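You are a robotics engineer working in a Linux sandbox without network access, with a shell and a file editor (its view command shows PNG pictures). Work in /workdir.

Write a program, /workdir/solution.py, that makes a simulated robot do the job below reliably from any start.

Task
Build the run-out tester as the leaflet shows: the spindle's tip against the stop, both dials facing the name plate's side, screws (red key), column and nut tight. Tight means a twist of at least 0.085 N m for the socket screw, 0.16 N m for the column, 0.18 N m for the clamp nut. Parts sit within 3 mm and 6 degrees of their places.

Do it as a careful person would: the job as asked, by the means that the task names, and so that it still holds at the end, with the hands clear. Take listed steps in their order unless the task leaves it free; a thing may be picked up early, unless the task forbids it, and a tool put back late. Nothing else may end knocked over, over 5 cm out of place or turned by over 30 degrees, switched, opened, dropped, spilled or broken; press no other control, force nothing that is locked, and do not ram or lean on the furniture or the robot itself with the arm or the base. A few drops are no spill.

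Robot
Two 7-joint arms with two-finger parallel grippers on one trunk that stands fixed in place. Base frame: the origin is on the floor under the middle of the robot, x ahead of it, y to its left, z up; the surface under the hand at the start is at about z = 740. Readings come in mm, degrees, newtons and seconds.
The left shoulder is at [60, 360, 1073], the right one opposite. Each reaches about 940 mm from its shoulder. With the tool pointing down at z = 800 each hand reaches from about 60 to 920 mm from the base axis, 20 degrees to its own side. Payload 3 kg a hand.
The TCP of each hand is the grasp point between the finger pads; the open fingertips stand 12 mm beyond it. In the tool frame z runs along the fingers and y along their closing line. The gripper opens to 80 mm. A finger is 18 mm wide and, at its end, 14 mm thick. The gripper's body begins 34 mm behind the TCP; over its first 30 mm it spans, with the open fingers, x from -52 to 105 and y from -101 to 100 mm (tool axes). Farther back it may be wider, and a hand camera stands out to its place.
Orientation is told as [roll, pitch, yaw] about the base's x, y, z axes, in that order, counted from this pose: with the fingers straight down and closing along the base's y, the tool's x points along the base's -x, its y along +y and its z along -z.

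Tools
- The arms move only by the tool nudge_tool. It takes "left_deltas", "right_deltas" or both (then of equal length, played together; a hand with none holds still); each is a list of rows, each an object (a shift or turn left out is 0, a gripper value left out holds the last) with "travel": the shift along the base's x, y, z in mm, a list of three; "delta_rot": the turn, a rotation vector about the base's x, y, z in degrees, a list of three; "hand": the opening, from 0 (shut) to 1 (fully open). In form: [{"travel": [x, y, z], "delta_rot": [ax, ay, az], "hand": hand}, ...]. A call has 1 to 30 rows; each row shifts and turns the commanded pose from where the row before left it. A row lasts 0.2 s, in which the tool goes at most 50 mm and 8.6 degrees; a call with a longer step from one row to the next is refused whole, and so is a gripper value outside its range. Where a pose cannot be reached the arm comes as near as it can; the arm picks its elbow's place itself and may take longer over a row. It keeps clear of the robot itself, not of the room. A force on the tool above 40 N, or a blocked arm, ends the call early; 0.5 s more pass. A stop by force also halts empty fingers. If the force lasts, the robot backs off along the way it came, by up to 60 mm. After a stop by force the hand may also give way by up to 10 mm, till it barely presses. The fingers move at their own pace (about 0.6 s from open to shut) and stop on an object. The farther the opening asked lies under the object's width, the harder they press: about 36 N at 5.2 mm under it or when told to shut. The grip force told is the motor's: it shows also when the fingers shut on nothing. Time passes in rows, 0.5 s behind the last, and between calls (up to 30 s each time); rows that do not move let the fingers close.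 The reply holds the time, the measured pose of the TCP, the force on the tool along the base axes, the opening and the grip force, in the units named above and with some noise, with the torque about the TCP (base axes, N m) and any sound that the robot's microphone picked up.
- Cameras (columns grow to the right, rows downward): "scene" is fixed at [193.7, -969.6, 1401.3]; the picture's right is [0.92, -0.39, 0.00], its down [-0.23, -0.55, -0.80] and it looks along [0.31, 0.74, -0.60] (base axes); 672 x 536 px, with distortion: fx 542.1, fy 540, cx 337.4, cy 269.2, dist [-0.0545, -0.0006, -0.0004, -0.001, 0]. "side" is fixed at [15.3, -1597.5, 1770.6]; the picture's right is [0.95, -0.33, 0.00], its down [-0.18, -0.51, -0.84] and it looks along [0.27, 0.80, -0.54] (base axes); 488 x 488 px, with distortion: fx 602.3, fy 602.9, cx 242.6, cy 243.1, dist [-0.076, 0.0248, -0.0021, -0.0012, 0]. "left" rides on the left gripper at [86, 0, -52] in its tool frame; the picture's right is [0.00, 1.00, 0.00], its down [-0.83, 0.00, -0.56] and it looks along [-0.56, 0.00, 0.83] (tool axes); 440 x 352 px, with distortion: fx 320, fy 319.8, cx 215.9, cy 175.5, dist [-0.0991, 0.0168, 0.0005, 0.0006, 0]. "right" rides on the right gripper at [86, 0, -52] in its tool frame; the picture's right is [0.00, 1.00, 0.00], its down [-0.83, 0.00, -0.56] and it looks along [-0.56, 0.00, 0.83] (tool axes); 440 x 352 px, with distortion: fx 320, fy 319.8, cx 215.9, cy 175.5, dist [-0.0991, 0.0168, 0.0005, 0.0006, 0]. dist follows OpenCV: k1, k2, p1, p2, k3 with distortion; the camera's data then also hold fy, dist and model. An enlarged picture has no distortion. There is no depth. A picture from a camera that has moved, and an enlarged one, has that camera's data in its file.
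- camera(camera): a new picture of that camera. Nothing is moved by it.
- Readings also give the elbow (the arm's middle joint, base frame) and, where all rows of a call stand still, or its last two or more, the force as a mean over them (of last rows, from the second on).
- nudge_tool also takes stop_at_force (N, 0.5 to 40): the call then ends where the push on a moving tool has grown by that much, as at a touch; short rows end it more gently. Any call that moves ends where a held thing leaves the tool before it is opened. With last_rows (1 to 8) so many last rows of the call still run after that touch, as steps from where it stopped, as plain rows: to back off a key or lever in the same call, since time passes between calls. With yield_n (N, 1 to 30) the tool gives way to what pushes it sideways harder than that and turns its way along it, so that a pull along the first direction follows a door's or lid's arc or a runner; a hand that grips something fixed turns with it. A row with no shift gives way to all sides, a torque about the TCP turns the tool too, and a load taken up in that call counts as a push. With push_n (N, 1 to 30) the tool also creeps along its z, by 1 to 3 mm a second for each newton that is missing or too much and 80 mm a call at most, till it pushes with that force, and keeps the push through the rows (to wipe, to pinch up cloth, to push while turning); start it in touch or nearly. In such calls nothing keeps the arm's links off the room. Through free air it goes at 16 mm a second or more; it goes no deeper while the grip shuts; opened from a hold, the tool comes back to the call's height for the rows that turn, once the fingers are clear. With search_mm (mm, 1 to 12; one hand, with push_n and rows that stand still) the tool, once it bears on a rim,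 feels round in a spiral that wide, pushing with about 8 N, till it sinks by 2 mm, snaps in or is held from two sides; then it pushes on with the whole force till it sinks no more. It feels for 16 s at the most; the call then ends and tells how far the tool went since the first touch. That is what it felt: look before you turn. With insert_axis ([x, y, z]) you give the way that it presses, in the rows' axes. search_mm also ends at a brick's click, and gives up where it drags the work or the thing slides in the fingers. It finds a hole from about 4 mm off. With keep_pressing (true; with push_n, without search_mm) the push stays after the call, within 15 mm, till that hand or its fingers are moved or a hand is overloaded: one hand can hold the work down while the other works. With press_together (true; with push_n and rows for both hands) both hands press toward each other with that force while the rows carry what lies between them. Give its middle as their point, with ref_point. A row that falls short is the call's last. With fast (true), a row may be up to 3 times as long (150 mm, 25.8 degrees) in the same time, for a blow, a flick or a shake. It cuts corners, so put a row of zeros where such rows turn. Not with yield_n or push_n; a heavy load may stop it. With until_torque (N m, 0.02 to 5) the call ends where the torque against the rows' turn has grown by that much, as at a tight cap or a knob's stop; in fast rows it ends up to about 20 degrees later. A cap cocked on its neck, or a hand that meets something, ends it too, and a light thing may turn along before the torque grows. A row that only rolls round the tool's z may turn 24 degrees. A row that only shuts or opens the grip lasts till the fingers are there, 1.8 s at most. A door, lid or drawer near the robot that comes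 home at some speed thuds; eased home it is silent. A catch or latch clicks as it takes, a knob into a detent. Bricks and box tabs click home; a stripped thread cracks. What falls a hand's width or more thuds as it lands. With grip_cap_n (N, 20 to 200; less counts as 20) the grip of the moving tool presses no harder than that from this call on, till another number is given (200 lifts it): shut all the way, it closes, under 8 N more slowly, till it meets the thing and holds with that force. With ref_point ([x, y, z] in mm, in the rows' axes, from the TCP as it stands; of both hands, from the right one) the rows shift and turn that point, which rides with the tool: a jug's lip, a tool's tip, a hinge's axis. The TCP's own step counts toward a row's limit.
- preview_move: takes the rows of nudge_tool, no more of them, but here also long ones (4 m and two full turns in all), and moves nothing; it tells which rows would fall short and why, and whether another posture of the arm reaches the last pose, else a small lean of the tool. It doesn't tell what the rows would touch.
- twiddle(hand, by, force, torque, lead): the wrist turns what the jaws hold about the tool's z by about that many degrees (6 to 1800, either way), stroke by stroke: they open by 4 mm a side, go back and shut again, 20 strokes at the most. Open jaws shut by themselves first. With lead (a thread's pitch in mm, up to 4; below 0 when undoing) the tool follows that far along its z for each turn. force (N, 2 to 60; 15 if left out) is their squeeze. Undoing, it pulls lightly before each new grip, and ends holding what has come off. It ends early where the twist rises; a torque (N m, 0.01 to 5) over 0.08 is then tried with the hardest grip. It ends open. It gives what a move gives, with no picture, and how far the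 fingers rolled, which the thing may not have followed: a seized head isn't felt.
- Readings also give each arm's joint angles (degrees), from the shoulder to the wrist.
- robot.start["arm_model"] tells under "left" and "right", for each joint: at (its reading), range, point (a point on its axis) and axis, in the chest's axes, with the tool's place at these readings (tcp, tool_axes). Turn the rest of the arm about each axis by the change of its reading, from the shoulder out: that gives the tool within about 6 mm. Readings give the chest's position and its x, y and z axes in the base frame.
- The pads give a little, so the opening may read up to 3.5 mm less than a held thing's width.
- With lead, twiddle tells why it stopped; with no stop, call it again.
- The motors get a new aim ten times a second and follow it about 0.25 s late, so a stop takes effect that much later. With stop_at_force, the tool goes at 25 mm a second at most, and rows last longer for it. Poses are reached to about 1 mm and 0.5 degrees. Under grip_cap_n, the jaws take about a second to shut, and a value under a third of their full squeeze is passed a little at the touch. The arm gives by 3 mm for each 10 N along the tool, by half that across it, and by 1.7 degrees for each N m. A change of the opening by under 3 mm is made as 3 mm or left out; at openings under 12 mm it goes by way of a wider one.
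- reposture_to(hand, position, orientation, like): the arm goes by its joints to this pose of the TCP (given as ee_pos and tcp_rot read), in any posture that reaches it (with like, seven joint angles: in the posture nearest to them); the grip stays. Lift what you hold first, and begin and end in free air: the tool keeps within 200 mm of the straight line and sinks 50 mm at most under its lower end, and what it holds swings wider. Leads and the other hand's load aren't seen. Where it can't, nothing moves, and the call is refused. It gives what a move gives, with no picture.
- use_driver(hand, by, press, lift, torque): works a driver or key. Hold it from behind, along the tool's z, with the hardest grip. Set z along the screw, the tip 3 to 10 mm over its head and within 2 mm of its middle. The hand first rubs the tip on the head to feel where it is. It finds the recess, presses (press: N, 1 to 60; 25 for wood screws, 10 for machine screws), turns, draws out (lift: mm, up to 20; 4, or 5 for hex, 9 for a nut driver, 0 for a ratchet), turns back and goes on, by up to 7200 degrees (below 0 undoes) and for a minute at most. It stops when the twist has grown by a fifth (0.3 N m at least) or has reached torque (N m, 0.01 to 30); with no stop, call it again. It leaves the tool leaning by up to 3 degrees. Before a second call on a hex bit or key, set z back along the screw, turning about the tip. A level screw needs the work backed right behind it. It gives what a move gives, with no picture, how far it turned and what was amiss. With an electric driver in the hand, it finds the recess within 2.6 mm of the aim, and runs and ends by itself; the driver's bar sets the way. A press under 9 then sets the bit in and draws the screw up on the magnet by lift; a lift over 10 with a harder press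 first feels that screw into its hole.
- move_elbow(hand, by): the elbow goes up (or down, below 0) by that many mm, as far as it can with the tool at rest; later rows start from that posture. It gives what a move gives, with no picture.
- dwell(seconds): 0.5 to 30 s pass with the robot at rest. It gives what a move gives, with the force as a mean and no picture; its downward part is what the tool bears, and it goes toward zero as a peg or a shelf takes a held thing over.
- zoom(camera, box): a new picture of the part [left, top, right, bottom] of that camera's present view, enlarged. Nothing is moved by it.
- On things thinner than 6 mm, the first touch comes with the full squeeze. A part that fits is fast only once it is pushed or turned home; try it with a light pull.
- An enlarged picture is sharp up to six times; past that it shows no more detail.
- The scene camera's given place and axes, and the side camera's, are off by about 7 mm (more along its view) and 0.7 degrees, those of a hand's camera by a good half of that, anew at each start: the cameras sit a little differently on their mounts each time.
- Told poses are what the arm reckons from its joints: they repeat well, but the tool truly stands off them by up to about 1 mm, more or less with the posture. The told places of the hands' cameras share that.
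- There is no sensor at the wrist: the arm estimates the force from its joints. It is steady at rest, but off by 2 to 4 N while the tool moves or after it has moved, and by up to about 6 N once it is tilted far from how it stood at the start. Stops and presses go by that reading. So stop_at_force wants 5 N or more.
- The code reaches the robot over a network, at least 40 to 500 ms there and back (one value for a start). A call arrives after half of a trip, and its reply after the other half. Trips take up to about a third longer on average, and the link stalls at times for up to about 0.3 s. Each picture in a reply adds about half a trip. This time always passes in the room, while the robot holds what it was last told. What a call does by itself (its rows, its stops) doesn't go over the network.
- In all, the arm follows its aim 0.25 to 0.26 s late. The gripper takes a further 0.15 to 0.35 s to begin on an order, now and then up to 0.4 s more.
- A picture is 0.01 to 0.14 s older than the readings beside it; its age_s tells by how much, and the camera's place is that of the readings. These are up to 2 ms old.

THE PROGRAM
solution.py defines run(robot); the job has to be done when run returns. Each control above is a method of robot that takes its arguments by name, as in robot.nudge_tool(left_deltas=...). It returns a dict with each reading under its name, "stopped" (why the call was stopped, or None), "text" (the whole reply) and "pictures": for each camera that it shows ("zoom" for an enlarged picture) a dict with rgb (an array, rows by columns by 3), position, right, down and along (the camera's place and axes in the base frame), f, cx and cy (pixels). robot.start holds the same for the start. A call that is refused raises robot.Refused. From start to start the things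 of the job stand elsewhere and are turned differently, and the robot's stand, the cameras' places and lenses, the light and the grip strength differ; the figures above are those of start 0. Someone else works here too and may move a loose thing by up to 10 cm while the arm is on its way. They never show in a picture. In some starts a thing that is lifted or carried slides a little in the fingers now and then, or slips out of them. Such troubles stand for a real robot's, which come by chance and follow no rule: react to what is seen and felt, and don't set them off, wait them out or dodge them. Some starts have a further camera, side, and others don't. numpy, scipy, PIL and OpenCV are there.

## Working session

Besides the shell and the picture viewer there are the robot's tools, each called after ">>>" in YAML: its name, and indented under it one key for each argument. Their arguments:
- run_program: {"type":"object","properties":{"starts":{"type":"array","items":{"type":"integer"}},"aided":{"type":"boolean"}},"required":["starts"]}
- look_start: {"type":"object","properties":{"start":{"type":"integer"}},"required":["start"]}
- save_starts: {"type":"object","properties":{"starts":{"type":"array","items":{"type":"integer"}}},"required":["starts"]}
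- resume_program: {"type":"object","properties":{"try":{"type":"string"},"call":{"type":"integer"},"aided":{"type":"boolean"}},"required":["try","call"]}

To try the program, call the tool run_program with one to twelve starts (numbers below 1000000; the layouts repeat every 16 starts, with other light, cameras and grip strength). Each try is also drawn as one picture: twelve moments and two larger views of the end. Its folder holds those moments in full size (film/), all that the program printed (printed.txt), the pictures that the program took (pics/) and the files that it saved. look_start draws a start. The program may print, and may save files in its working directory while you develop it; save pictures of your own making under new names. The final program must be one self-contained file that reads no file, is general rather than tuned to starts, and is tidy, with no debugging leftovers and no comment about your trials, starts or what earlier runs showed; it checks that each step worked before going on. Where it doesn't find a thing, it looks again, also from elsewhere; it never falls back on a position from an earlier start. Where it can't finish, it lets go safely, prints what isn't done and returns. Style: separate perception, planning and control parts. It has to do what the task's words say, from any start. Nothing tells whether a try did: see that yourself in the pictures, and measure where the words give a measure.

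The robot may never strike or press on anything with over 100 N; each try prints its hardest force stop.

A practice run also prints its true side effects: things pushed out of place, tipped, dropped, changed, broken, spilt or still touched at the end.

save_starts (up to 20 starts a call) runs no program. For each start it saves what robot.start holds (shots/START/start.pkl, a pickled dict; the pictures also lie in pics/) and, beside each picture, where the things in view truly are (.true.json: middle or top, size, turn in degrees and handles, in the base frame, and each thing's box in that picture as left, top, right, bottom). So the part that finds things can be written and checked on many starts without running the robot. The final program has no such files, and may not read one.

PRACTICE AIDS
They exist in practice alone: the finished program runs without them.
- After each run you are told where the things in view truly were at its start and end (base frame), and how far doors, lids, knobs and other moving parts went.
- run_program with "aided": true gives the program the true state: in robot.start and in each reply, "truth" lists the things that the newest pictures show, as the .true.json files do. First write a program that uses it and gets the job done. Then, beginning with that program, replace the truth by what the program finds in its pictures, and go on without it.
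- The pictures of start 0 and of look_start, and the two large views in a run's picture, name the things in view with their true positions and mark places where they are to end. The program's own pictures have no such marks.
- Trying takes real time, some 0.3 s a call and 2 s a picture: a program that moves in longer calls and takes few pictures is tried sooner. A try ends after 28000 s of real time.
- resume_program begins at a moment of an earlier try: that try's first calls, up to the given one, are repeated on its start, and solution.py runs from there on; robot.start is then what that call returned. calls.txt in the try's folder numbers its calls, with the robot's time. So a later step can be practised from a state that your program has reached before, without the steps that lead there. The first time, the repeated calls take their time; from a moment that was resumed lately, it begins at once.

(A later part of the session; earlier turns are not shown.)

```bash
cd /workdir && sed -n 270,501p src/80_looking.py
```

```text
    def new_places(self, kind, near):
        """Where something like a part of a kind has turned up since the start; first on the side of a point."""
        for arm in sorted(self.rig.arms, key=lambda each: -each.sign * near[1]):
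            views, changes = [], []
            for lookout, before in zip(LOOKOUTS, (view for view in self.first_views if view.camera is arm.camera)):
                with contextlib.suppress(Failure):
                    self.mover.park(self.rig.other(arm))
                    views.append(self.look_out(arm, *lookout))
                    before.place()
                    changes.append(views[-1].changes(before, self.world.known() + self.first_places))
            evidence = self.evidence(views)
            evidence.heed(changes)
            yield from evidence.places(kind, self.world.in_reach, 3)

    def forget_moved(self, views):
        """Drops the poses of loose parts that these views would show but do not."""
        for part in self.world.loose():
            if part.T is not None and all(part is not arm.load for arm in self.rig.arms):
                evidence = self.evidence(views, part)
                if evidence.rate(part)[1] > 1.5 and evidence.settle(part.kind, part.T, True)[0] < FOUND - 0.15:
                    part.T = None

    def alarm(self, thing, view):
        """Raises Failure, as a view does not show a thing; unless the thing has proved to be there after such a view."""
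        proved = any(other is thing and unlike(thing.kind, T, thing.T)[0] < 4 and np.linalg.norm(eye - view.eye) < 40
                     for other, T, eye in self.alarms) and thing not in self.strays
        if not proved:
            self.alarms.append((thing, thing.T, view.eye))
            self.strays += [thing] * (thing not in self.strays + self.world.parts)
            raise Failure(f"the {thing.kind.name} is not where it was")

    def sight(self, arm, part):
        """Fits a part to one more look, from where the hand is about to take it.

        In the other hand it may have slid along that camera's line of sight; the two cameras together tell that."""
        giver, extent = self.rig.other(arm), ball(part.centre, part.shape.radius + 10)
        views = [self.view(arm, extent)]

        def amiss():
            seen, others = Thing(part.kind, part.T), self.world.things(part)
            fit([seen], views, (4, 2.5, 1.5, 0.8), others, [Prior(part.T, (0.8,) * 3, (1.2,) * 3)])
            distance, angle = unlike(part.kind, seen.T, part.T)
            part.score, share = self.evidence(views, part).rate(seen, True)
            shown = (part.score > FOUND - 0.1 or edge_score(seen, views, others)[0] > SHOWN) and distance < 4 and angle < 8
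            part.T = seen.T if shown and share > 0.25 else part.T
            return share > 0.25 and not shown

        if amiss():
            if giver.load is part:
                self.in_hand(giver, views + [self.view(giver, extent)], SHOWN - 0.18)
            if giver.load is not part or amiss():
                self.alarm(part, views[0])

    # ---- parts in the hand, and where they go

    def in_hand(self, arm, views=None, least=SHOWN - 0.08):
        """Fits the part that a hand holds; it may have slid or turned between the pads."""
        part, others, axes = arm.load, self.world.things(arm.load), arm.T[:3, :3]
        views = views or [self.view(arm, ball(part.centre, part.shape.radius + 6))]

        def attempt(dx, dz, angle, doubt):
            thing = Thing(part.kind, arm.T @ pose((dx, 0, dz), turn(Y, angle)) @ (arm.hold if doubt > 1 else arm.first_hold))
            prior = Prior(thing.T, (0.8 * doubt, 0.2, 0.6 * doubt), (0.3 * doubt, 1.5 * doubt, 0.3), axes, arm.T[:3, 3])
            fit([thing], views, (3, 2, 1.2, 0.7), others, [prior])
            score, share = edge_score(thing, views, others)
            moved = np.linalg.norm(apply(thing.T @ inverse(part.T), arm.T[:3, 3]) - arm.T[:3, 3])
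            return score * min(1.0, share / 0.3) - 0.015 * moved - 0.003 * abs(angle) - 0.02 * doubt, thing.T

        rated = [attempt(0, 0, 0, 1), attempt(0, 0, 0, 3)]
        if max(score for score, _ in rated) < SHOWN:
            rated += [attempt(*start, 3) for start in itertools.product((0, -5, 5), (0, 5), (0, -8, 8, -18, 18, -30, 30))]
        part.score, T = max(rated, key=lambda entry: entry[0])
        if part.score > least:
            arm.holds(part, T, anew=T is not rated[0][1])

    def refit(self, fixture, views, least=0.0):
        """Fits the base or a board to some views; a change of less than least (mm) is left out."""
        others = self.world.things(fixture)

        def attempt(reaches, doubt, shift=0):
            seen = Thing(fixture.kind, shifted(fixture.T, shift))
            prior = Prior(levelled(seen), (1.5 * doubt, 1.5 * doubt, 0.5), (0.15, 0.15, 0.6 * doubt))
            fit([seen], views, reaches, others, [prior])
            return edge_score(seen, views, others)[0] - 0.01 * doubt, seen.T

        wide = (10, 7, 4, 2.5, 1.5, 0.8)
        rated = [attempt(wide[2:], 1), attempt(wide, 5)]
        if max(score for score, _ in rated) < IN_PLACE + 0.05:
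            rated += [attempt(wide[1:], 5, 14 * way) for way in (X, -X, Y, -Y)]
        fixture.score, T = max(rated, key=lambda entry: entry[0])
        if fixture.score < IN_PLACE:
            if edge_score(fixture, views, others)[1] > 0.2:
                self.alarm(fixture, views[0])
            return
        self.strays = [thing for thing in self.strays if thing is not fixture]
        corners = fixture.shape.corners
        if np.linalg.norm(apply(T, corners) - apply(fixture.T, corners), axis=1).max() >= least:
            self.world.move(fixture, T)

    def track(self, views):
        """Follows the base and the boards, as far as some wide views show them."""
        for fixture in [self.world.base] + self.world.boards:
            showing = [view for view in views if edge_score(fixture, [view], self.world.things(fixture))[1] > 0.35]
            with contextlib.suppress(Failure):
                if showing:
                    self.refit(fixture, showing, least=4.0)

    def find_strays(self):
        for fixture in list(self.strays):
            with contextlib.suppress(Failure):
                self.find_again(fixture)

    def find_again(self, fixture):
        """Looks for the base or a board that is no longer where it was."""
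        world, arm = self.world, self.arm_for(fixture.centre)
        others = [thing for thing in [world.base] + world.boards if thing is not fixture]
        views = [self.overview(arm, fixture.T[:3, 3], 480)]
        found = find_fixture(fixture.kind, views, fixture.T[2, 3], heading(fixture.T[:3, 0]) + np.arange(-60, 61, 3), others)
        if found and np.linalg.norm(found.centre - fixture.centre) < 160:
            world.move(fixture, found.T)
        self.refit(fixture, self.views_of(arm, apply(fixture.T, rectangle((-80, 80), (-60, 60), 1)), 280, 2))

    def offset(self, things, views, point):
        """How far some built-in things stand off their places, near a point. The column and the rod have little play."""
        def attempt(reaches, doubt):
            seen = [Thing(thing.kind, thing.T) for thing in things]
            others = self.world.things(*things) + seen
            fit(seen, views, reaches, others, [Prior(thing.T, (0.8 * doubt, 0.8 * doubt, 0.3), (0.6, 0.6, 0.6 * doubt)) for thing in things])
            return np.mean([edge_score(thing, views, others)[0] for thing in seen]) - 0.02 * doubt, seen

        rated = [attempt((2, 1.2, 0.7), 1)] + ([] if things[0].kind in (COLUMN, ROD) else [attempt((5, 3, 2, 1.2, 0.7), 4)])
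        seen = max(rated, key=lambda entry: entry[0])[1]
        shifts = [apply(new.T @ inverse(old.T), point) - point for new, old in zip(seen, things)]
        return np.mean(shifts, axis=0) * (1, 1, 0)

    def line_up(self, arm, fixture, goal, mates):
        """Looks at a held part and at its goal in a fixture's frame; returns the pose that the part is to take."""
        part = arm.load
        mouth = part.shape.foot(part.T) - HOVER * Z
        views = [self.view(arm), self.view(arm, np.vstack([apply(part.T, part.shape.corners), ball(mouth, 22)]))]
        self.in_hand(arm, views)
        self.refit(fixture, views)
        G = shifted(fixture.T @ goal, self.offset(mates, views, mouth) if mates else 0)
        return pose(G[:3, 3], aligning(part.T[:3, 2], G[:3, 2]) @ part.T[:3, :3]) if part.kind.round else G

    def socket(self, arm, near):
        """Looks at the key's tip and at the socket under it; returns the sight line to the socket and the heading of a flat."""
        key, others = Thing(KEY, arm.load.T), self.world.things(arm.load)
        view = self.view(arm, ball((near + key.T[:3, 3]) / 2, 13))
        fit([key], [view], (3, 2, 1, 0.6), others, [Prior(key.T, (0.1,) * 3, (0.5, 3, 0.2), arm.T[:3, :3], arm.T[:3, 3])])
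        arm.holds(arm.load, key.T)
        arm.load.score, middle, flat = socket_in(view, near)
        if arm.load.score < SOCKET_SEEN:
            raise Failure("the screw's socket is not to be seen")
        return (view.eye, middle - view.eye), flat

    def finds_at(self, part, fixture, poses, arm=None):
        """Tells that a part stands at one of some poses in a fixture's frame, unless it is seen not to.

        An arm that has just let go of it looks first; in doubt it is looked at from up to three more sides.
        Without such an arm the part has been seen there before, and less will do. The spindle can lie askew
        and seem right from one side, so it takes two."""
        least, sides = SHOWN if arm else SHOWN - 0.08, 2 if part.kind is SPINDLE else 1

        def verdict(views):
            verdicts = []
            for T in poses:
                part.T = fixture.T @ T
                verdicts.append(self.shows(part, views, least))
                if verdicts[-1]:
                    return True
            part.T = fixture.T @ poses[0]
            return False if False in verdicts else None

        part.T = fixture.T @ poses[0]
        if arm and sides == 1 and verdict([self.view(arm, ball(part.centre, part.shape.radius + 8))]):
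            return True
        arm, wide, close = self.arm_for(part.centre), [], []
        for _ in range(3):
            self.go_and_see(arm, apply(part.T, some(part.shape.spots[0], 20)), 210 + 0.4 * part.shape.radius, wide, (part,))
            wide.append(self.view(arm))
            close.append(self.view(arm, ball(part.centre, part.shape.radius + 12)))
            self.refit(fixture, wide)
            if len(close) >= sides and verdict(close):
                return True
        return verdict(close) is None

    def shows(self, part, views, least):
        """Whether some views bear out a part's pose; None if they do not show that place."""
        seen, others = Thing(part.kind, part.T), self.world.things(part)
        fit([seen], views, (3, 2, 1.2), others, [Prior(part.T, (1.0,) * 3, (2.0,) * 3)])
        part.score, share = edge_score(seen, views, others)
        distance, angle = unlike(part.kind, seen.T, part.T)
        covered = self.notches_covered(part, views) if part.kind is SPINDLE else []
        if not all(covered):
            return False
        return None if share < 0.2 else bool(part.score > least - 0.065 * len(covered) and distance < 3 and angle < 6)

    def notches_covered(self, spindle, views):
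        """For each vee block whose notch is in sight: whether the spindle hides its green."""
        greens = {}
        for view, x in itertools.product(views, POCKET_XS):
            points = apply(self.world.base.T, [(x + dx, VEE_Y + dy, SPINDLE_Z + 2) for dx in (-3, 0, 3) for dy in (-1.5, 0, 1.5)])
            seen = view.sees(points, self.world.things(spindle))
            if seen.mean() >= 0.6:
                greens[x] = max(greens.get(x, 0), sample(view.colours()[..., GREEN], view.project(points[seen])[None]).mean())
        return [green < 0.3 for green in greens.values()]

    def slid_by(self, part):
        """Measures how far a built-in part stands off its pose along its own axis, by its far end."""
        end = apply(part.T, part.shape.corners[:, 2].max() * Z)
        arm = self.arm_for(end)
        self.go_and_see(arm, ball(end, 10), 200, but=(part,))
        views = [self.view(arm), self.view(arm, ball(end, 40))]
        self.refit(self.world.base, views)
        return self.offset([part], views, end) @ part.T[:3, 2]

    def height_over(self, arm, seat):
        """Measures how far a threaded part stands above its seat."""
        part, base = seat.part, self.world.base
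        views = [self.view(arm), self.view(arm, ball(part.centre, part.shape.radius + 12))]
        self.refit(base, views)
        rated, others = [], self.world.things(part)
        for height in np.arange(0, seat.thread.length + 2, 1.5):
            seen = Thing(part.kind, shifted(base.T @ seat.T, height * Z))
            fit([seen], views, (1.5, 1, 0.7), others, [Prior(seen.T, (0.2, 0.2, 1.5), (0.2,) * 3)])
            rated.append((edge_score(seen, views, others)[0], apply(inverse(base.T), seen.T[:3, 3])[2] - seat.T[2, 3]))
        part.score, height = max(rated)
        if part.score < SHOWN - 0.05:
            raise Failure(f"the {part.kind.name} is not on its thread")
        part.T = base.T @ shifted(seat.T, max(height, 0) * Z)
        return max(height, 0.0)
```

```bash
cd /workdir && cat src/60_grasps.py
```

```text
# ======================================================================================
# Planning: how a part is taken, handed over and put in
# ======================================================================================

STAND_OFF = 45.0            # the straight way into and out of a grasp
FINGER_GAPS = ((6.0, 0.0), (3.5, 0.5), (2.0, 1.3))      # between each open finger and the part, with its cost
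PAD_SPOTS = ((0, 3, 0.0), (0, 6, 0.2), (0, 8, 0.6), (0, 9.5, 1.2), (4.5, 7.5, 1.0), (-4.5, 7.5, 1.0))
HAND_OVER_COST = 3.5
AWKWARD = 7.0               # the cost of laying a part aside above which rougher grasps are weighed too
LIFT = 2.0                  # a part that is laid down is planned that far over the floor, and then felt down
HOVER = 10.0                # how far a part hangs over the first touch while it is looked at


def along_axis(width, *stations):
    """Pinches across a round part, for (place on its axis, cost) pairs."""
    return [((0, 0, z), Y, width, cost) for z, cost in stations]


# Where a part can be pinched: (point, closing line, width, cost).
PINCHES = {
    VEE: [((0, -2, 19), X, 14, 0), ((0, -26, 4.7), X, 14, 1.2), ((0, 0, 24), Y, 30, 0.4), ((0, -11.5, 5), Y, 53, 1.5),
          ((0, 10, 17), Z, 34, 1.2), ((0, -10, 17), Z, 34, 1.2), ((0, -28, 4.7), Z, 9.4, 1.5)],
    SCREW: along_axis(9.9, (19, 0), (20, 0.3)) + along_axis(5.7, (5, 0.2), (3, 0.4)) + [((0, 0, 11), Z, 22, 1.5)],
    KEY: [((0, 0, KEY_HANDLE), Y, 15, 0)] + [((0, 0, 70), turn(Z, a) @ X, 5.2, 2 + abs(a) / 100) for a in (0, 60, -60)],
    ROD: along_axis(8, (86, 0), (70, 0.2), (50, 0.3)),
    STOP: along_axis(12, (41, 0), (28, 0.3)) + along_axis(8, (4, 1)),
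    SPINDLE: along_axis(8, *((z, abs(z - 78) / 50) for z in range(36, 101, 8))) + along_axis(11.8, (127, 0.8)),
    COLUMN: along_axis(18, (62, 0), (66, 0.3), (70, 1), (48, 0.1), (35, 0), (24, 0)) + along_axis(28.6, (6, 1))
    + along_axis(7.6, (84, 2.5)),
    SLEEVE: along_axis(28, (42, 0), (45, 0.3), (25, 0), (11, 0.2)) + [((0, 0, 25), Z, 50, 1.2)],
    ARM: [((0, y, 6), X, 32, abs(y + 30) / 40) for y in (-48, -34, -17, 0)]
    + [((x, -70, 6), Y, 20, 1.5) for x in (-27, 27)] + [((0, y, 6), Z, 12, 1) for y in (-70, -48, -17)],
    WASHER: along_axis(28, (4, 0)) + [((8, 0, 4), Z, 8, 0.6)],
    NUT: along_axis(32.4, (12.5, 0), (15, 0.3)) + along_axis(20, (2.5, 1)) + [((0, 0, 10), Z, 20, 0.8)],
    DIAL: [((0, 0, z), Y, 18.2, 0) for z in (2, 9)] + [((0, 0, 0), turn(Y, a) @ X, 41, 0.3 + abs(a) / 60) for a in (0, 25, -25, 50, -50)]
    + [((0, 0, -37), turn(Z, a) @ X, 8, 0.9) for a in range(0, 180, 15)],
}


@dataclass(eq=False)
class Grasp:
    """A way to hold a part: T is the tool's pose in the part's frame, spot how far out on the pads the part is.

    The grasps of a family differ only in the way of approach."""
    T: np.ndarray
    width: float
    cost: float
    rough: bool = False
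    spot: float = 0.0
    family: tuple = ()

    @property
    def coaxial(self):
        return self.T[2, 2] < -0.9985 and np.hypot(*self.T[:2, 3]) < 2.5


@lru_cache(maxsize=None)
def grasps(kind):
    """The grasps that a kind's pinches allow, from all sides."""
    found = []
    for point, closing, width, cost in PINCHES[kind]:
        angles = range(0, 360, 15) if not kind.round or point[0] else (0,) if closing is Z else range(0, 181, 15)
        for angle, side in itertools.product(angles, (1, -1)):
            approach = turn(closing, angle) @ frame(closing, -Z)[:, 0]
            R = frame(approach, np.cross(side * closing, approach))
            found += [Grasp(pose(point - R @ (x, 0, z), R), width, cost + extra + 0.15 * (angle % 90 != 0),
                            spot=z, family=(point, width, x, z)) for x, z, extra in PAD_SPOTS]
    return found


def rough_grasps(part, square, heights):
    """Grasps from above in which the part may turn as the jaws shut: good enough to lift it out of a corner.

    Their yaws count from square; the fingertips go down to these shares of the part's height."""
    found, skin, radius = [], apply(part.T, part.shape.skin), part.shape.radius
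    bulk = apply(part.T, part.shape.spots[0].mean(0))
    offsets = np.arange(-radius - 3, radius + 4, 1.5 if radius < 15 else 6)
    for yaw, pitch, offset, height in itertools.product(range(0, 360, 15), (0, 15, -15, 30, -30), offsets, heights):
        R = tool_rotation(square + yaw, pitch)
        T = pose(part.centre + offset * unit(R[:, 0] * (1, 1, 0)), R)
        T[2, 3] += skin[:, 2].min() + 0.5 + height * np.ptp(skin[:, 2]) - apply(T, hand_shape(10).corners)[:, 2].min()
        between = apply(inverse(T), skin)
        between = between[(np.abs(between[:, 0]) < 9.5) & (between[:, 2] < 12.5)]
        inner = between[(np.abs(between[:, 0]) < 7.5) & (between[:, 2] < 9.5)]
        if len(inner) and np.ptp(inner[:, 0]) > 4 and np.ptp(between[:, 1]) < 62:
            width = np.ptp(between[:, 1])
            wedge = np.clip(width - np.ptp(inner[:, 1]) - 1, 0, 4)
            T = T @ pose(Y * (between[:, 1].min() + between[:, 1].max()) / 2)
            lever = np.linalg.norm((T[:3, 3] - bulk)[:2])
            found.append(Grasp(inverse(part.T) @ T, np.ceil(width), 1 + (3 * lever + width) / radius + 2 * height + wedge, True))
    return found


@lru_cache(maxsize=None)
def way_is_free(kind, grasp, finger_gap):
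    """Whether the open fingers get in and out past the part itself, and only the pads touch it when they shut."""
    skin, hand = apply(inverse(grasp.T), kind.shape.skin), hand_shape(grasp.width + 2 * finger_gap)
    return (grasp.rough or hand_shape(grasp.width + 2).distance(skin).min() > 0.3) and \
        all(hand.distance(skin + d * Z).min() > 0.6 * min(finger_gap, 3.5) for d in (0, 8, 18, 30, STAND_OFF))


def same_poses(kind, T, step=15):
    """The poses that a part cannot tell from T; those of a round part include the ones with a level y axis."""
    if not kind.round:
        return kind.likenesses(T)
    level = lambda P: pose(P[:3, 3], frame(P[:3, 2], Z if abs(P[2, 2]) < 0.99 else X))
    return [level(P) @ spin(Z, angle) for P in kind.likenesses(T) for angle in range(0, 360, step)]


@dataclass(eq=False)
class Contact:
    """An arm's tool at a part, with the opening at which it comes or goes and its posture."""
    arm: object
    grasp: Grasp
    part_pose: np.ndarray
    opening: float
    posture: np.ndarray
    cost: float

    @property
    def T(self):
        return self.part_pose @ self.grasp.T


@dataclass
class Plan:
    """Take, give and receive (None without a hand-over), and put."""
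    cost: float
    take: Contact
    put: Contact
    give: Contact = None
    receive: Contact = None


@dataclass
class Push:
    """An arm's shut fingers come in, and then go by run_up to the tool pose T."""
    cost: float
    arm: object
    posture: np.ndarray
    T: np.ndarray
    run_up: np.ndarray

    @property
    def start(self):
        return shifted(self.T, -self.run_up)


def touching(point, way, R):
    """The tool pose, turned as R, at which the shut fingertips push on a point along a way."""
    corners = hand_shape(0).corners
    tips = corners[corners[:, 2] > 0] @ R.T
    return pose(point - tips[tips @ way > (tips @ way).max() - 0.3].mean(0), R)


@dataclass
class Strokes:
    """An arm turns a part by span degrees at a time, from a pose and posture on; helper: where the other hand is."""
    cost: float
    arm: object
    posture: np.ndarray
    start: np.ndarray
    span: float
    helper: Push


def shunning(shunned, arm, T):
    """The cost of trying again what has failed."""
    return sum(5.0 for other, S in shunned if other is arm and (np.array(gap(S, T)) < (12, 25)).all())


class Site:
    """The ways in which the hands can get at a part in any of some poses. They are worked out when asked for.

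    With entry, the part is let down that far into its place, and the camera should see the mouth at a slant.
    A grasp by which the part is held already has turned out a little off its plan, and may be that much tighter."""

    def __init__(self, kind, ways, poses, things, entry=None, shunned=(), held=False):
        self.kind, self.poses, self.entry, self.shunned, self.held = kind, poses, entry, shunned, held
        self.rise = 20 if entry is None else entry + HOVER
        self.room = Room([thing for thing in things if thing.kind.colour != SOFT])
        self.soft = Room([thing for thing in things if thing.kind.colour == SOFT])
        downward = -np.array(poses)[:, 2, :3] @ np.array([grasp.T[:3, 2] for grasp in ways]).T
        lean = np.degrees(np.arccos(np.clip(downward.T, -1, 1)))
        bounds = np.where(lean < 66, (0.5 if entry is None else 1.6) * (lean / 30) ** 2, np.inf)
        if entry is not None:
            self.mouths = np.array([kind.shape.foot(P) for P in poses]) + entry * Z
            cameras = np.array([(grasp.T @ CAMERA_IN_TOOL)[:, 3] for grasp in ways])
            eyes = np.einsum("pij,wj->wpi", np.array(poses)[:, :3], cameras) + self.rise * Z
            slant = np.degrees(np.arcsin(unit(eyes - self.mouths)[..., 2]))
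            bounds += (np.maximum(40 - slant, 0) / 14) ** 2 + (np.maximum(slant - 65, 0) / 10) ** 2
        self.bounds = dict(zip(ways, bounds))
        self.least = {grasp: bounds.min() for grasp, bounds in self.bounds.items()}
        self.fit = lru_cache(maxsize=None)(self.fit)
        self.best = lru_cache(maxsize=None)(self.best)

    def fit(self, grasp, p):
        """The cost of the tightness round a grasp at the pose number p, and the best opening there."""
        T, slack = self.poses[p] @ grasp.T, 1.5 * self.held
        best = np.inf, None
        for finger_gap, cost in FINGER_GAPS:
            hand = hand_shape(grasp.width + 2 * finger_gap)
            there = self.room.around(hand, T, 1.5) if cost < best[0] else -np.inf
            if there > -0.5 - slack and (self.held or way_is_free(self.kind, grasp, finger_gap)):
                free = 5.0
                for step in [shifted(T, Z * z) for z in (4, 15, *range(30, int(self.rise), 20))] + \
                            [backed(T, d) for d in (12, 25, STAND_OFF)]:
                    free = min(free, self.room.around(hand, step, 5)) if free > 0.5 - slack else free
                if free > 0.5 - slack:
                    cost += 0.12 * (5 - free) ** 2 + (self.soft.items != [] and self.soft.around(hand, T, 1) < 0)
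                    best = min(best, (cost + 0.7 * (1.5 - there) * (self.entry is not None), grasp.width + 2 * finger_gap))
        if best[1] and self.entry is not None and \
                self.room.hides(self.mouths[p] + 2 * Z, apply(T, CAMERA_IN_TOOL[:3, 3]) + self.rise * Z):
            return best[0] + 3, best[1]
        return best

    def best(self, grasp, arm):
        """The best contact of an arm by a grasp, or None."""
        best, bounds = None, self.bounds[grasp]
        for p in np.argsort(bounds):
            if bounds[p] + 0.15 >= (best.cost if best else np.inf):
                break
            T = self.poses[p] @ grasp.T
            cost, opening = self.fit(grasp, p)
            cost += bounds[p] + shunning(self.shunned, arm, T)
            if cost < (best.cost if best else np.inf):
                q = self.room.posture(arm.chain, T)
                if q is not None and cost + arm.chain.strain(q) < (best.cost if best else np.inf):
                    best = Contact(arm, grasp, self.poses[p], opening, q, cost + arm.chain.strain(q))
        return best


class Planner:
    """Finds the cheapest way to bring a part to one of some poses."""

    def __init__(self, world, arms):
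        self.world, self.arms = world, arms
        self.shunned = []       # pairs of an arm and a tool pose that have failed

    def plan(self, part, goals, entry, coaxial=False):
        """The best plan, or None. coaxial: the tool has to be in line with the part when it is put in."""
        takes = Site(part.kind, grasps(part.kind), same_poses(part.kind, part.T), self.world.things(part), shunned=self.shunned)
        puts = self.puts(part, goals, entry, coaxial)
        best = self.direct(takes, puts)
        if best is None or best.cost > HAND_OVER_COST + 1:
            limit = best.cost if best else np.inf
            best = self.handed(self.contacts(takes, 0.8, limit), puts, limit) or best
        return best

    def pass_on(self, arm, goals, entry, coaxial):
        """A plan in which an arm hands the part that it holds to the other, or None."""
        held = Contact(arm, arm.grasp, arm.load.T, arm.pinch + 7, arm.joints, 0)
        return self.handed([(0, held)], self.puts(arm.load, goals, entry, coaxial), np.inf)

    def puts(self, part, goals, entry, coaxial):
        ways = [grasp for grasp in grasps(part.kind) if grasp.coaxial or not coaxial]
        return Site(part.kind, ways, goals, self.world.things(part), entry, self.shunned)

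    def aside(self, part):
        """A plan to lay a part down in the open, or None."""
        kind, things = part.kind, self.world.things(part)
        places = resting_places(self.world, part, at_rest(kind, part.T[:3, :3]), LIFT)
        square = heading(min(self.world.boards, key=part.distance_to).T[:3, 0])
        exact = [replace(grasp, T=inverse(part.T) @ P @ grasp.T)
                 for P in same_poses(kind, part.T) for grasp in grasps(kind) if (P @ grasp.T)[2, 2] < -0.7]
        best = None
        for heights in ((), (0,), (0.4, 0.5, 0.6, 0.7)):
            if places and (best is None or best.cost > AWKWARD):
                ways = rough_grasps(part, square, heights) if heights else exact
                sites = [Site(kind, ways, poses, things, shunned=self.shunned) for poses in ([part.T], places) if ways]
                best = sites and self.direct(*sites, best.cost if best else np.inf) or best
        return best

    def put(self, arm, goals, entry=None):
        """The best contact at one of some poses for the part that an arm holds, or None."""
        part, grasp = arm.load, arm.grasp
        site = goals and Site(part.kind, [grasp], goals, self.world.things(part), entry, self.shunned, held=True)
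        return site.best(grasp, arm) if site else None

    def strokes(self, part, thread, helper=None):
        """The best strokes to screw a part down from above, while the other hand is at the push helper; or None."""
        things, hand, step = self.world.things(part), hand_shape(thread.opening), 7.5
        room = Room(things) if helper is None else \
            Room(things + [Thing(hand_kind(0), helper.T)], helper.arm.chain.links(helper.posture))
        arms = [arm for arm in self.arms if helper is None or arm is not helper.arm]
        needed = 2 if helper is None else 4
        tools = [pose(apply(part.T, thread.grip_height * Z), tool_rotation(-step * k)) for k in range(round(360 / step))]
        free = [all(room.around(hand, shifted(T, z * Z), 5) > needed for z in (-thread.length, 0, 15)) for T in tools]
        options = []
        for arm, first in itertools.product(arms, range(1, len(tools))[::2]):
            way_in = helper is None or all(room.around(hand, shifted(tools[first], z * Z)) > 12 for z in (STAND_OFF, 90, 140))
            q = start = room.posture(arm.chain, tools[first]) if free[first - 1] and free[first] and way_in else None
            strain = 0.0
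            for count in range(1, 17 if q is not None else 0):
                k = (first + count) % len(tools)
                q = arm.chain.trace(q, [tools[k]]) if free[k] else None
                if q is None or arm.chain.margin(q)[6] < 12:
                    break
                strain = max(strain, arm.chain.strain(q), arm.chain.strain(start))
                options.append(Strokes(strain - count * step / 40, arm, start, tools[first], count * step, helper))
        return min((option for option in options if option.span >= 40), key=lambda option: option.cost, default=None)

    def steadied_strokes(self, nut, thread, gauge_seat):
        """The best strokes for the nut while the other hand's fingertips bar the gauge arm from turning along; or None."""
        B, level = self.world.base.T, Thing(ARM, self.world.base.T @ gauge_seat.T)
        room = Room(self.world.things(gauge_seat.part) + [level])
        touches = [touching(apply(level.T, ARM_FLANK), B[:3, 0], B[:3, :3] @ tool_rotation(yaw + half, -lean if half == 0 else lean))
                   for yaw in range(0, 91, 15) for lean in (52, 62, 72, 82) for half in (0, 180)]
        pushes = self.pushes(room, touches, B[:3, 0], 7, lambda T: 0)
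        options = filter(None, (self.strokes(nut, thread, push) for push in pushes if push.cost < 5))
        return min(options, key=lambda option: option.cost + option.helper.cost, default=None)

    def spindle_push(self, seat):
        """The best push on the spindle's thick end that ends with the spindle home; or None."""
        B = self.world.base.T
        end = apply(B @ seat.T, seat.kind.shape.corners[:, 2].max() * Z)
        touches = [touching(end, -B[:3, 0], B[:3, :3] @ turn(Y, lean) @ tool_rotation(yaw)) for yaw in (0, 180) for lean in (0, 15, 30, 42)]
        return next(iter(self.pushes(Room(self.world.things(seat.part)), touches, -B[:3, 0], 9, lambda T: angle_between(T[:3, 2], -Z) / 60)), None)

    def pushes(self, room, touches, way, run_up, cost):
        """The pushes along a way that have room and are in reach, from some tool poses with their costs; the best first."""
        found = []
        for T in touches:
            start = shifted(T, -run_up * way)
            if all(room.around(hand_shape(0), backed(start, d), 5) > 3 for d in (0, 12, 25, STAND_OFF)) and \
                    room.around(hand_shape(0), shifted(T, -2 * way), 2) > 1:
                for arm in self.arms:
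                    q = room.posture(arm.chain, start)
                    if q is not None and room.posture(arm.chain, backed(start, STAND_OFF)) is not None:
                        found.append(Push(cost(T) + arm.chain.strain(q) + shunning(self.shunned, arm, T), arm, q, T, run_up * way))
        return sorted(found, key=lambda push: push.cost)

    def overreach(self, contact):
        """The cost of reaching over to the other arm's side."""
        return max(0.0, -contact.T[1, 3] * np.sign(contact.arm.chain.points[1, 1]) + 60) / 150

    def direct(self, takes, puts, limit=np.inf):
        """The best plan in which one hand takes and puts the part that costs less than limit, or None."""
        bound = lambda grasp: 1.5 * grasp.cost + takes.least[grasp] + puts.least[grasp]
        best = None
        for grasp in sorted(puts.least, key=bound):
            if bound(grasp) + 0.3 >= limit:
                break
            for arm in self.arms:
                take = takes.best(grasp, arm)
                put = take and puts.best(grasp, arm)
                if put:
                    cost = 1.5 * grasp.cost + take.cost + put.cost + self.overreach(take)
                    if cost < limit:
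                        limit, best = cost, Plan(cost, take, put)
        return best

    def contacts(self, site, weight, limit):
        """The best few contacts of each family at a site, with their costs; the grasp's own counts by weight."""
        bound = lambda grasp: weight * grasp.cost + site.least[grasp]
        found, taken = [], Counter()
        for grasp in sorted(site.least, key=bound):
            if bound(grasp) + HAND_OVER_COST >= limit:
                break
            if taken[grasp.family] < 8:
                contacts = list(filter(None, (site.best(grasp, arm) for arm in self.arms)))
                found += [(weight * grasp.cost + contact.cost + self.overreach(contact), contact) for contact in contacts]
                taken[grasp.family] += bool(contacts)
        return found

    def handed(self, takes, site, limit):
        """The best plan with a hand-over from one of the rated contacts takes that costs less than limit, or None."""
        puts = takes and self.contacts(site, 1.2, limit - min(cost for cost, _ in takes))
        if not puts:
            return None
        turns = same_poses(site.kind, np.eye(4), 45)
        tools = np.array([[P @ put.grasp.T for P in turns] for _, put in puts])
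        widths = np.array([[put.grasp.width] for _, put in puts])
        costs = np.array([[cost + a + HAND_OVER_COST for a, _ in puts] for cost, _ in takes])
        possible = np.array([tips_apart(take.grasp, tools, widths) & [[put.arm is not take.arm] for _, put in puts]
                             for _, take in takes]) & (costs < limit)[:, :, None]
        choices = np.argwhere(possible)
        best, tried = None, 0
        for t, p, k in choices[np.argsort(costs[choices[:, 0], choices[:, 1]], kind="stable")][:6000]:
            (_, take), (_, put), cost = takes[t], puts[p], costs[t, p]
            if cost + 0.3 >= limit or tried > (10 if best else 60):
                break
            tightness, opening = hands_apart(take.grasp, put.grasp, tuple(turns[k].ravel()))
            if cost + tightness < limit:
                tried += 1
                meeting = self.meeting(site, take, put, turns[k], opening)
                if meeting and cost + tightness + meeting[0].cost + meeting[1].cost < limit:
                    limit = cost + tightness + meeting[0].cost + meeting[1].cost
                    best = Plan(limit, take, put, *meeting)
        return best

    def meeting(self, site, take, put, P, opening):
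        """The two contacts of a hand-over, low over a free spot of the bench; or None."""
        room = site.room
        giver, taker = take.grasp.T[:3, 2], (P @ put.grasp.T)[:3, 2]
        across = -np.sign(take.arm.chain.points[1, 1]) * Y
        level = frame(across, -Z) @ frame(giver - taker, giver + taker).T

        def contacts(point, R):
            T = pose(point, R) @ pose(-take.grasp.T[:3, 3])
            found = []
            for arm, grasp, part_pose, width in ((take.arm, take.grasp, T, take.grasp.width + 7), (put.arm, put.grasp, T @ P, opening)):
                tool = part_pose @ grasp.T
                clear = all(each.around(hand_shape(width), backed(tool, d), 25) > 20
                            for d in (0, STAND_OFF / 2, STAND_OFF) for each in (room, site.soft))
                q = room.posture(arm.chain, tool) if clear else None
                if q is None or room.posture(arm.chain, backed(tool, STAND_OFF)) is None:
                    return None
                found.append(Contact(arm, grasp, part_pose, width, q,
                                     0.5 * arm.chain.strain(q) + 0.4 * max(tool[2, 2] + 0.7, 0)))
            links = [contact.arm.chain.links(contact.posture) for contact in found]
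            return found if Room([], links[0]).around_links(links[1]) > 10 else None

        rolls = (0, 30, -30, 60, -60) if angle_between(giver, taker) < 150 else range(0, 360, 45)
        turns = [turn(Z, yaw) @ turn(Y, roll) @ level for yaw in (0, 30, -30) for roll in rolls]
        rated = [(found[0].cost + found[1].cost, R) for R, found in ((R, contacts((480, 0, 980), R)) for R in turns) if found]
        spots = sorted(itertools.product((420, 480, 540), (-180, -90, 0, 90, 180), (860, 900, 940, 980)),
                       key=lambda p: p[2] - min(np.linalg.norm(p[:2] - self.world.base.centre[:2]), 170) + 0.1 * abs(p[1]))
        for cost, R in sorted(rated, key=lambda entry: entry[0])[:1]:
            for spot in spots:
                found = contacts(spot, R)
                if found and found[0].cost + found[1].cost < cost + 0.4:
                    return found
        return None


def tips_apart(giver, tools, widths):
    """A quick test of many tool poses on a part: whether their fingertips stay off those of a hand that holds it."""
    T = inverse(giver.T) @ tools
    apart = T[..., 2, 2] < 0.55
    for x, side, out, z in itertools.product((-6.5, 0, 6.5), (-1, 1), (1, 12), (12, 2)):
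        p = T[..., :3, 3] + x * T[..., :3, 0] + (side * (widths / 2 + out))[..., None] * T[..., :3, 1] + z * T[..., :3, 2]
        apart &= (np.abs(p[..., 0]) > 10.5) | (p[..., 2] > 13) | (np.abs(np.abs(p[..., 1]) - giver.width / 2 - 7) > 9)
    return apart


@lru_cache(maxsize=None)
def hands_apart(giver, taker, likeness):
    """The cost of the tightness between two hands on one part, and the opening for the one that takes it."""
    T = inverse(giver.T) @ np.reshape(likeness, (4, 4)) @ taker.T
    if T[2, 2] > 0.55:
        return np.inf, None
    high = shifted(np.eye(4), 2 * TABLE_Z * Z)
    for finger_gap, cost in FINGER_GAPS[:2]:
        free = 6.0
        moves = [(giver.width, taker.width + 2 * finger_gap, backed(T, d)) for d in (0, 10, 22, STAND_OFF)]
        moves += [(giver.width + 7, taker.width, shifted(T, d * Z)) for d in (0, 10, 22, STAND_OFF)]
        for giver_opening, taker_opening, P in moves:
            if free > 2.4:
                free = min(free, hand_room(round(giver_opening)).around(hand_shape(taker_opening), high @ P, 6))
        if free > 2.4:
            return cost + 0.15 * (6 - free) ** 2, taker.width + 2 * finger_gap
    return np.inf, None


@lru_cache(maxsize=None)
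def hand_room(opening):
    """The room round a hand that stands far above the bench."""
    return Room([Thing(hand_kind(opening), pose(2 * TABLE_Z * Z))])
```

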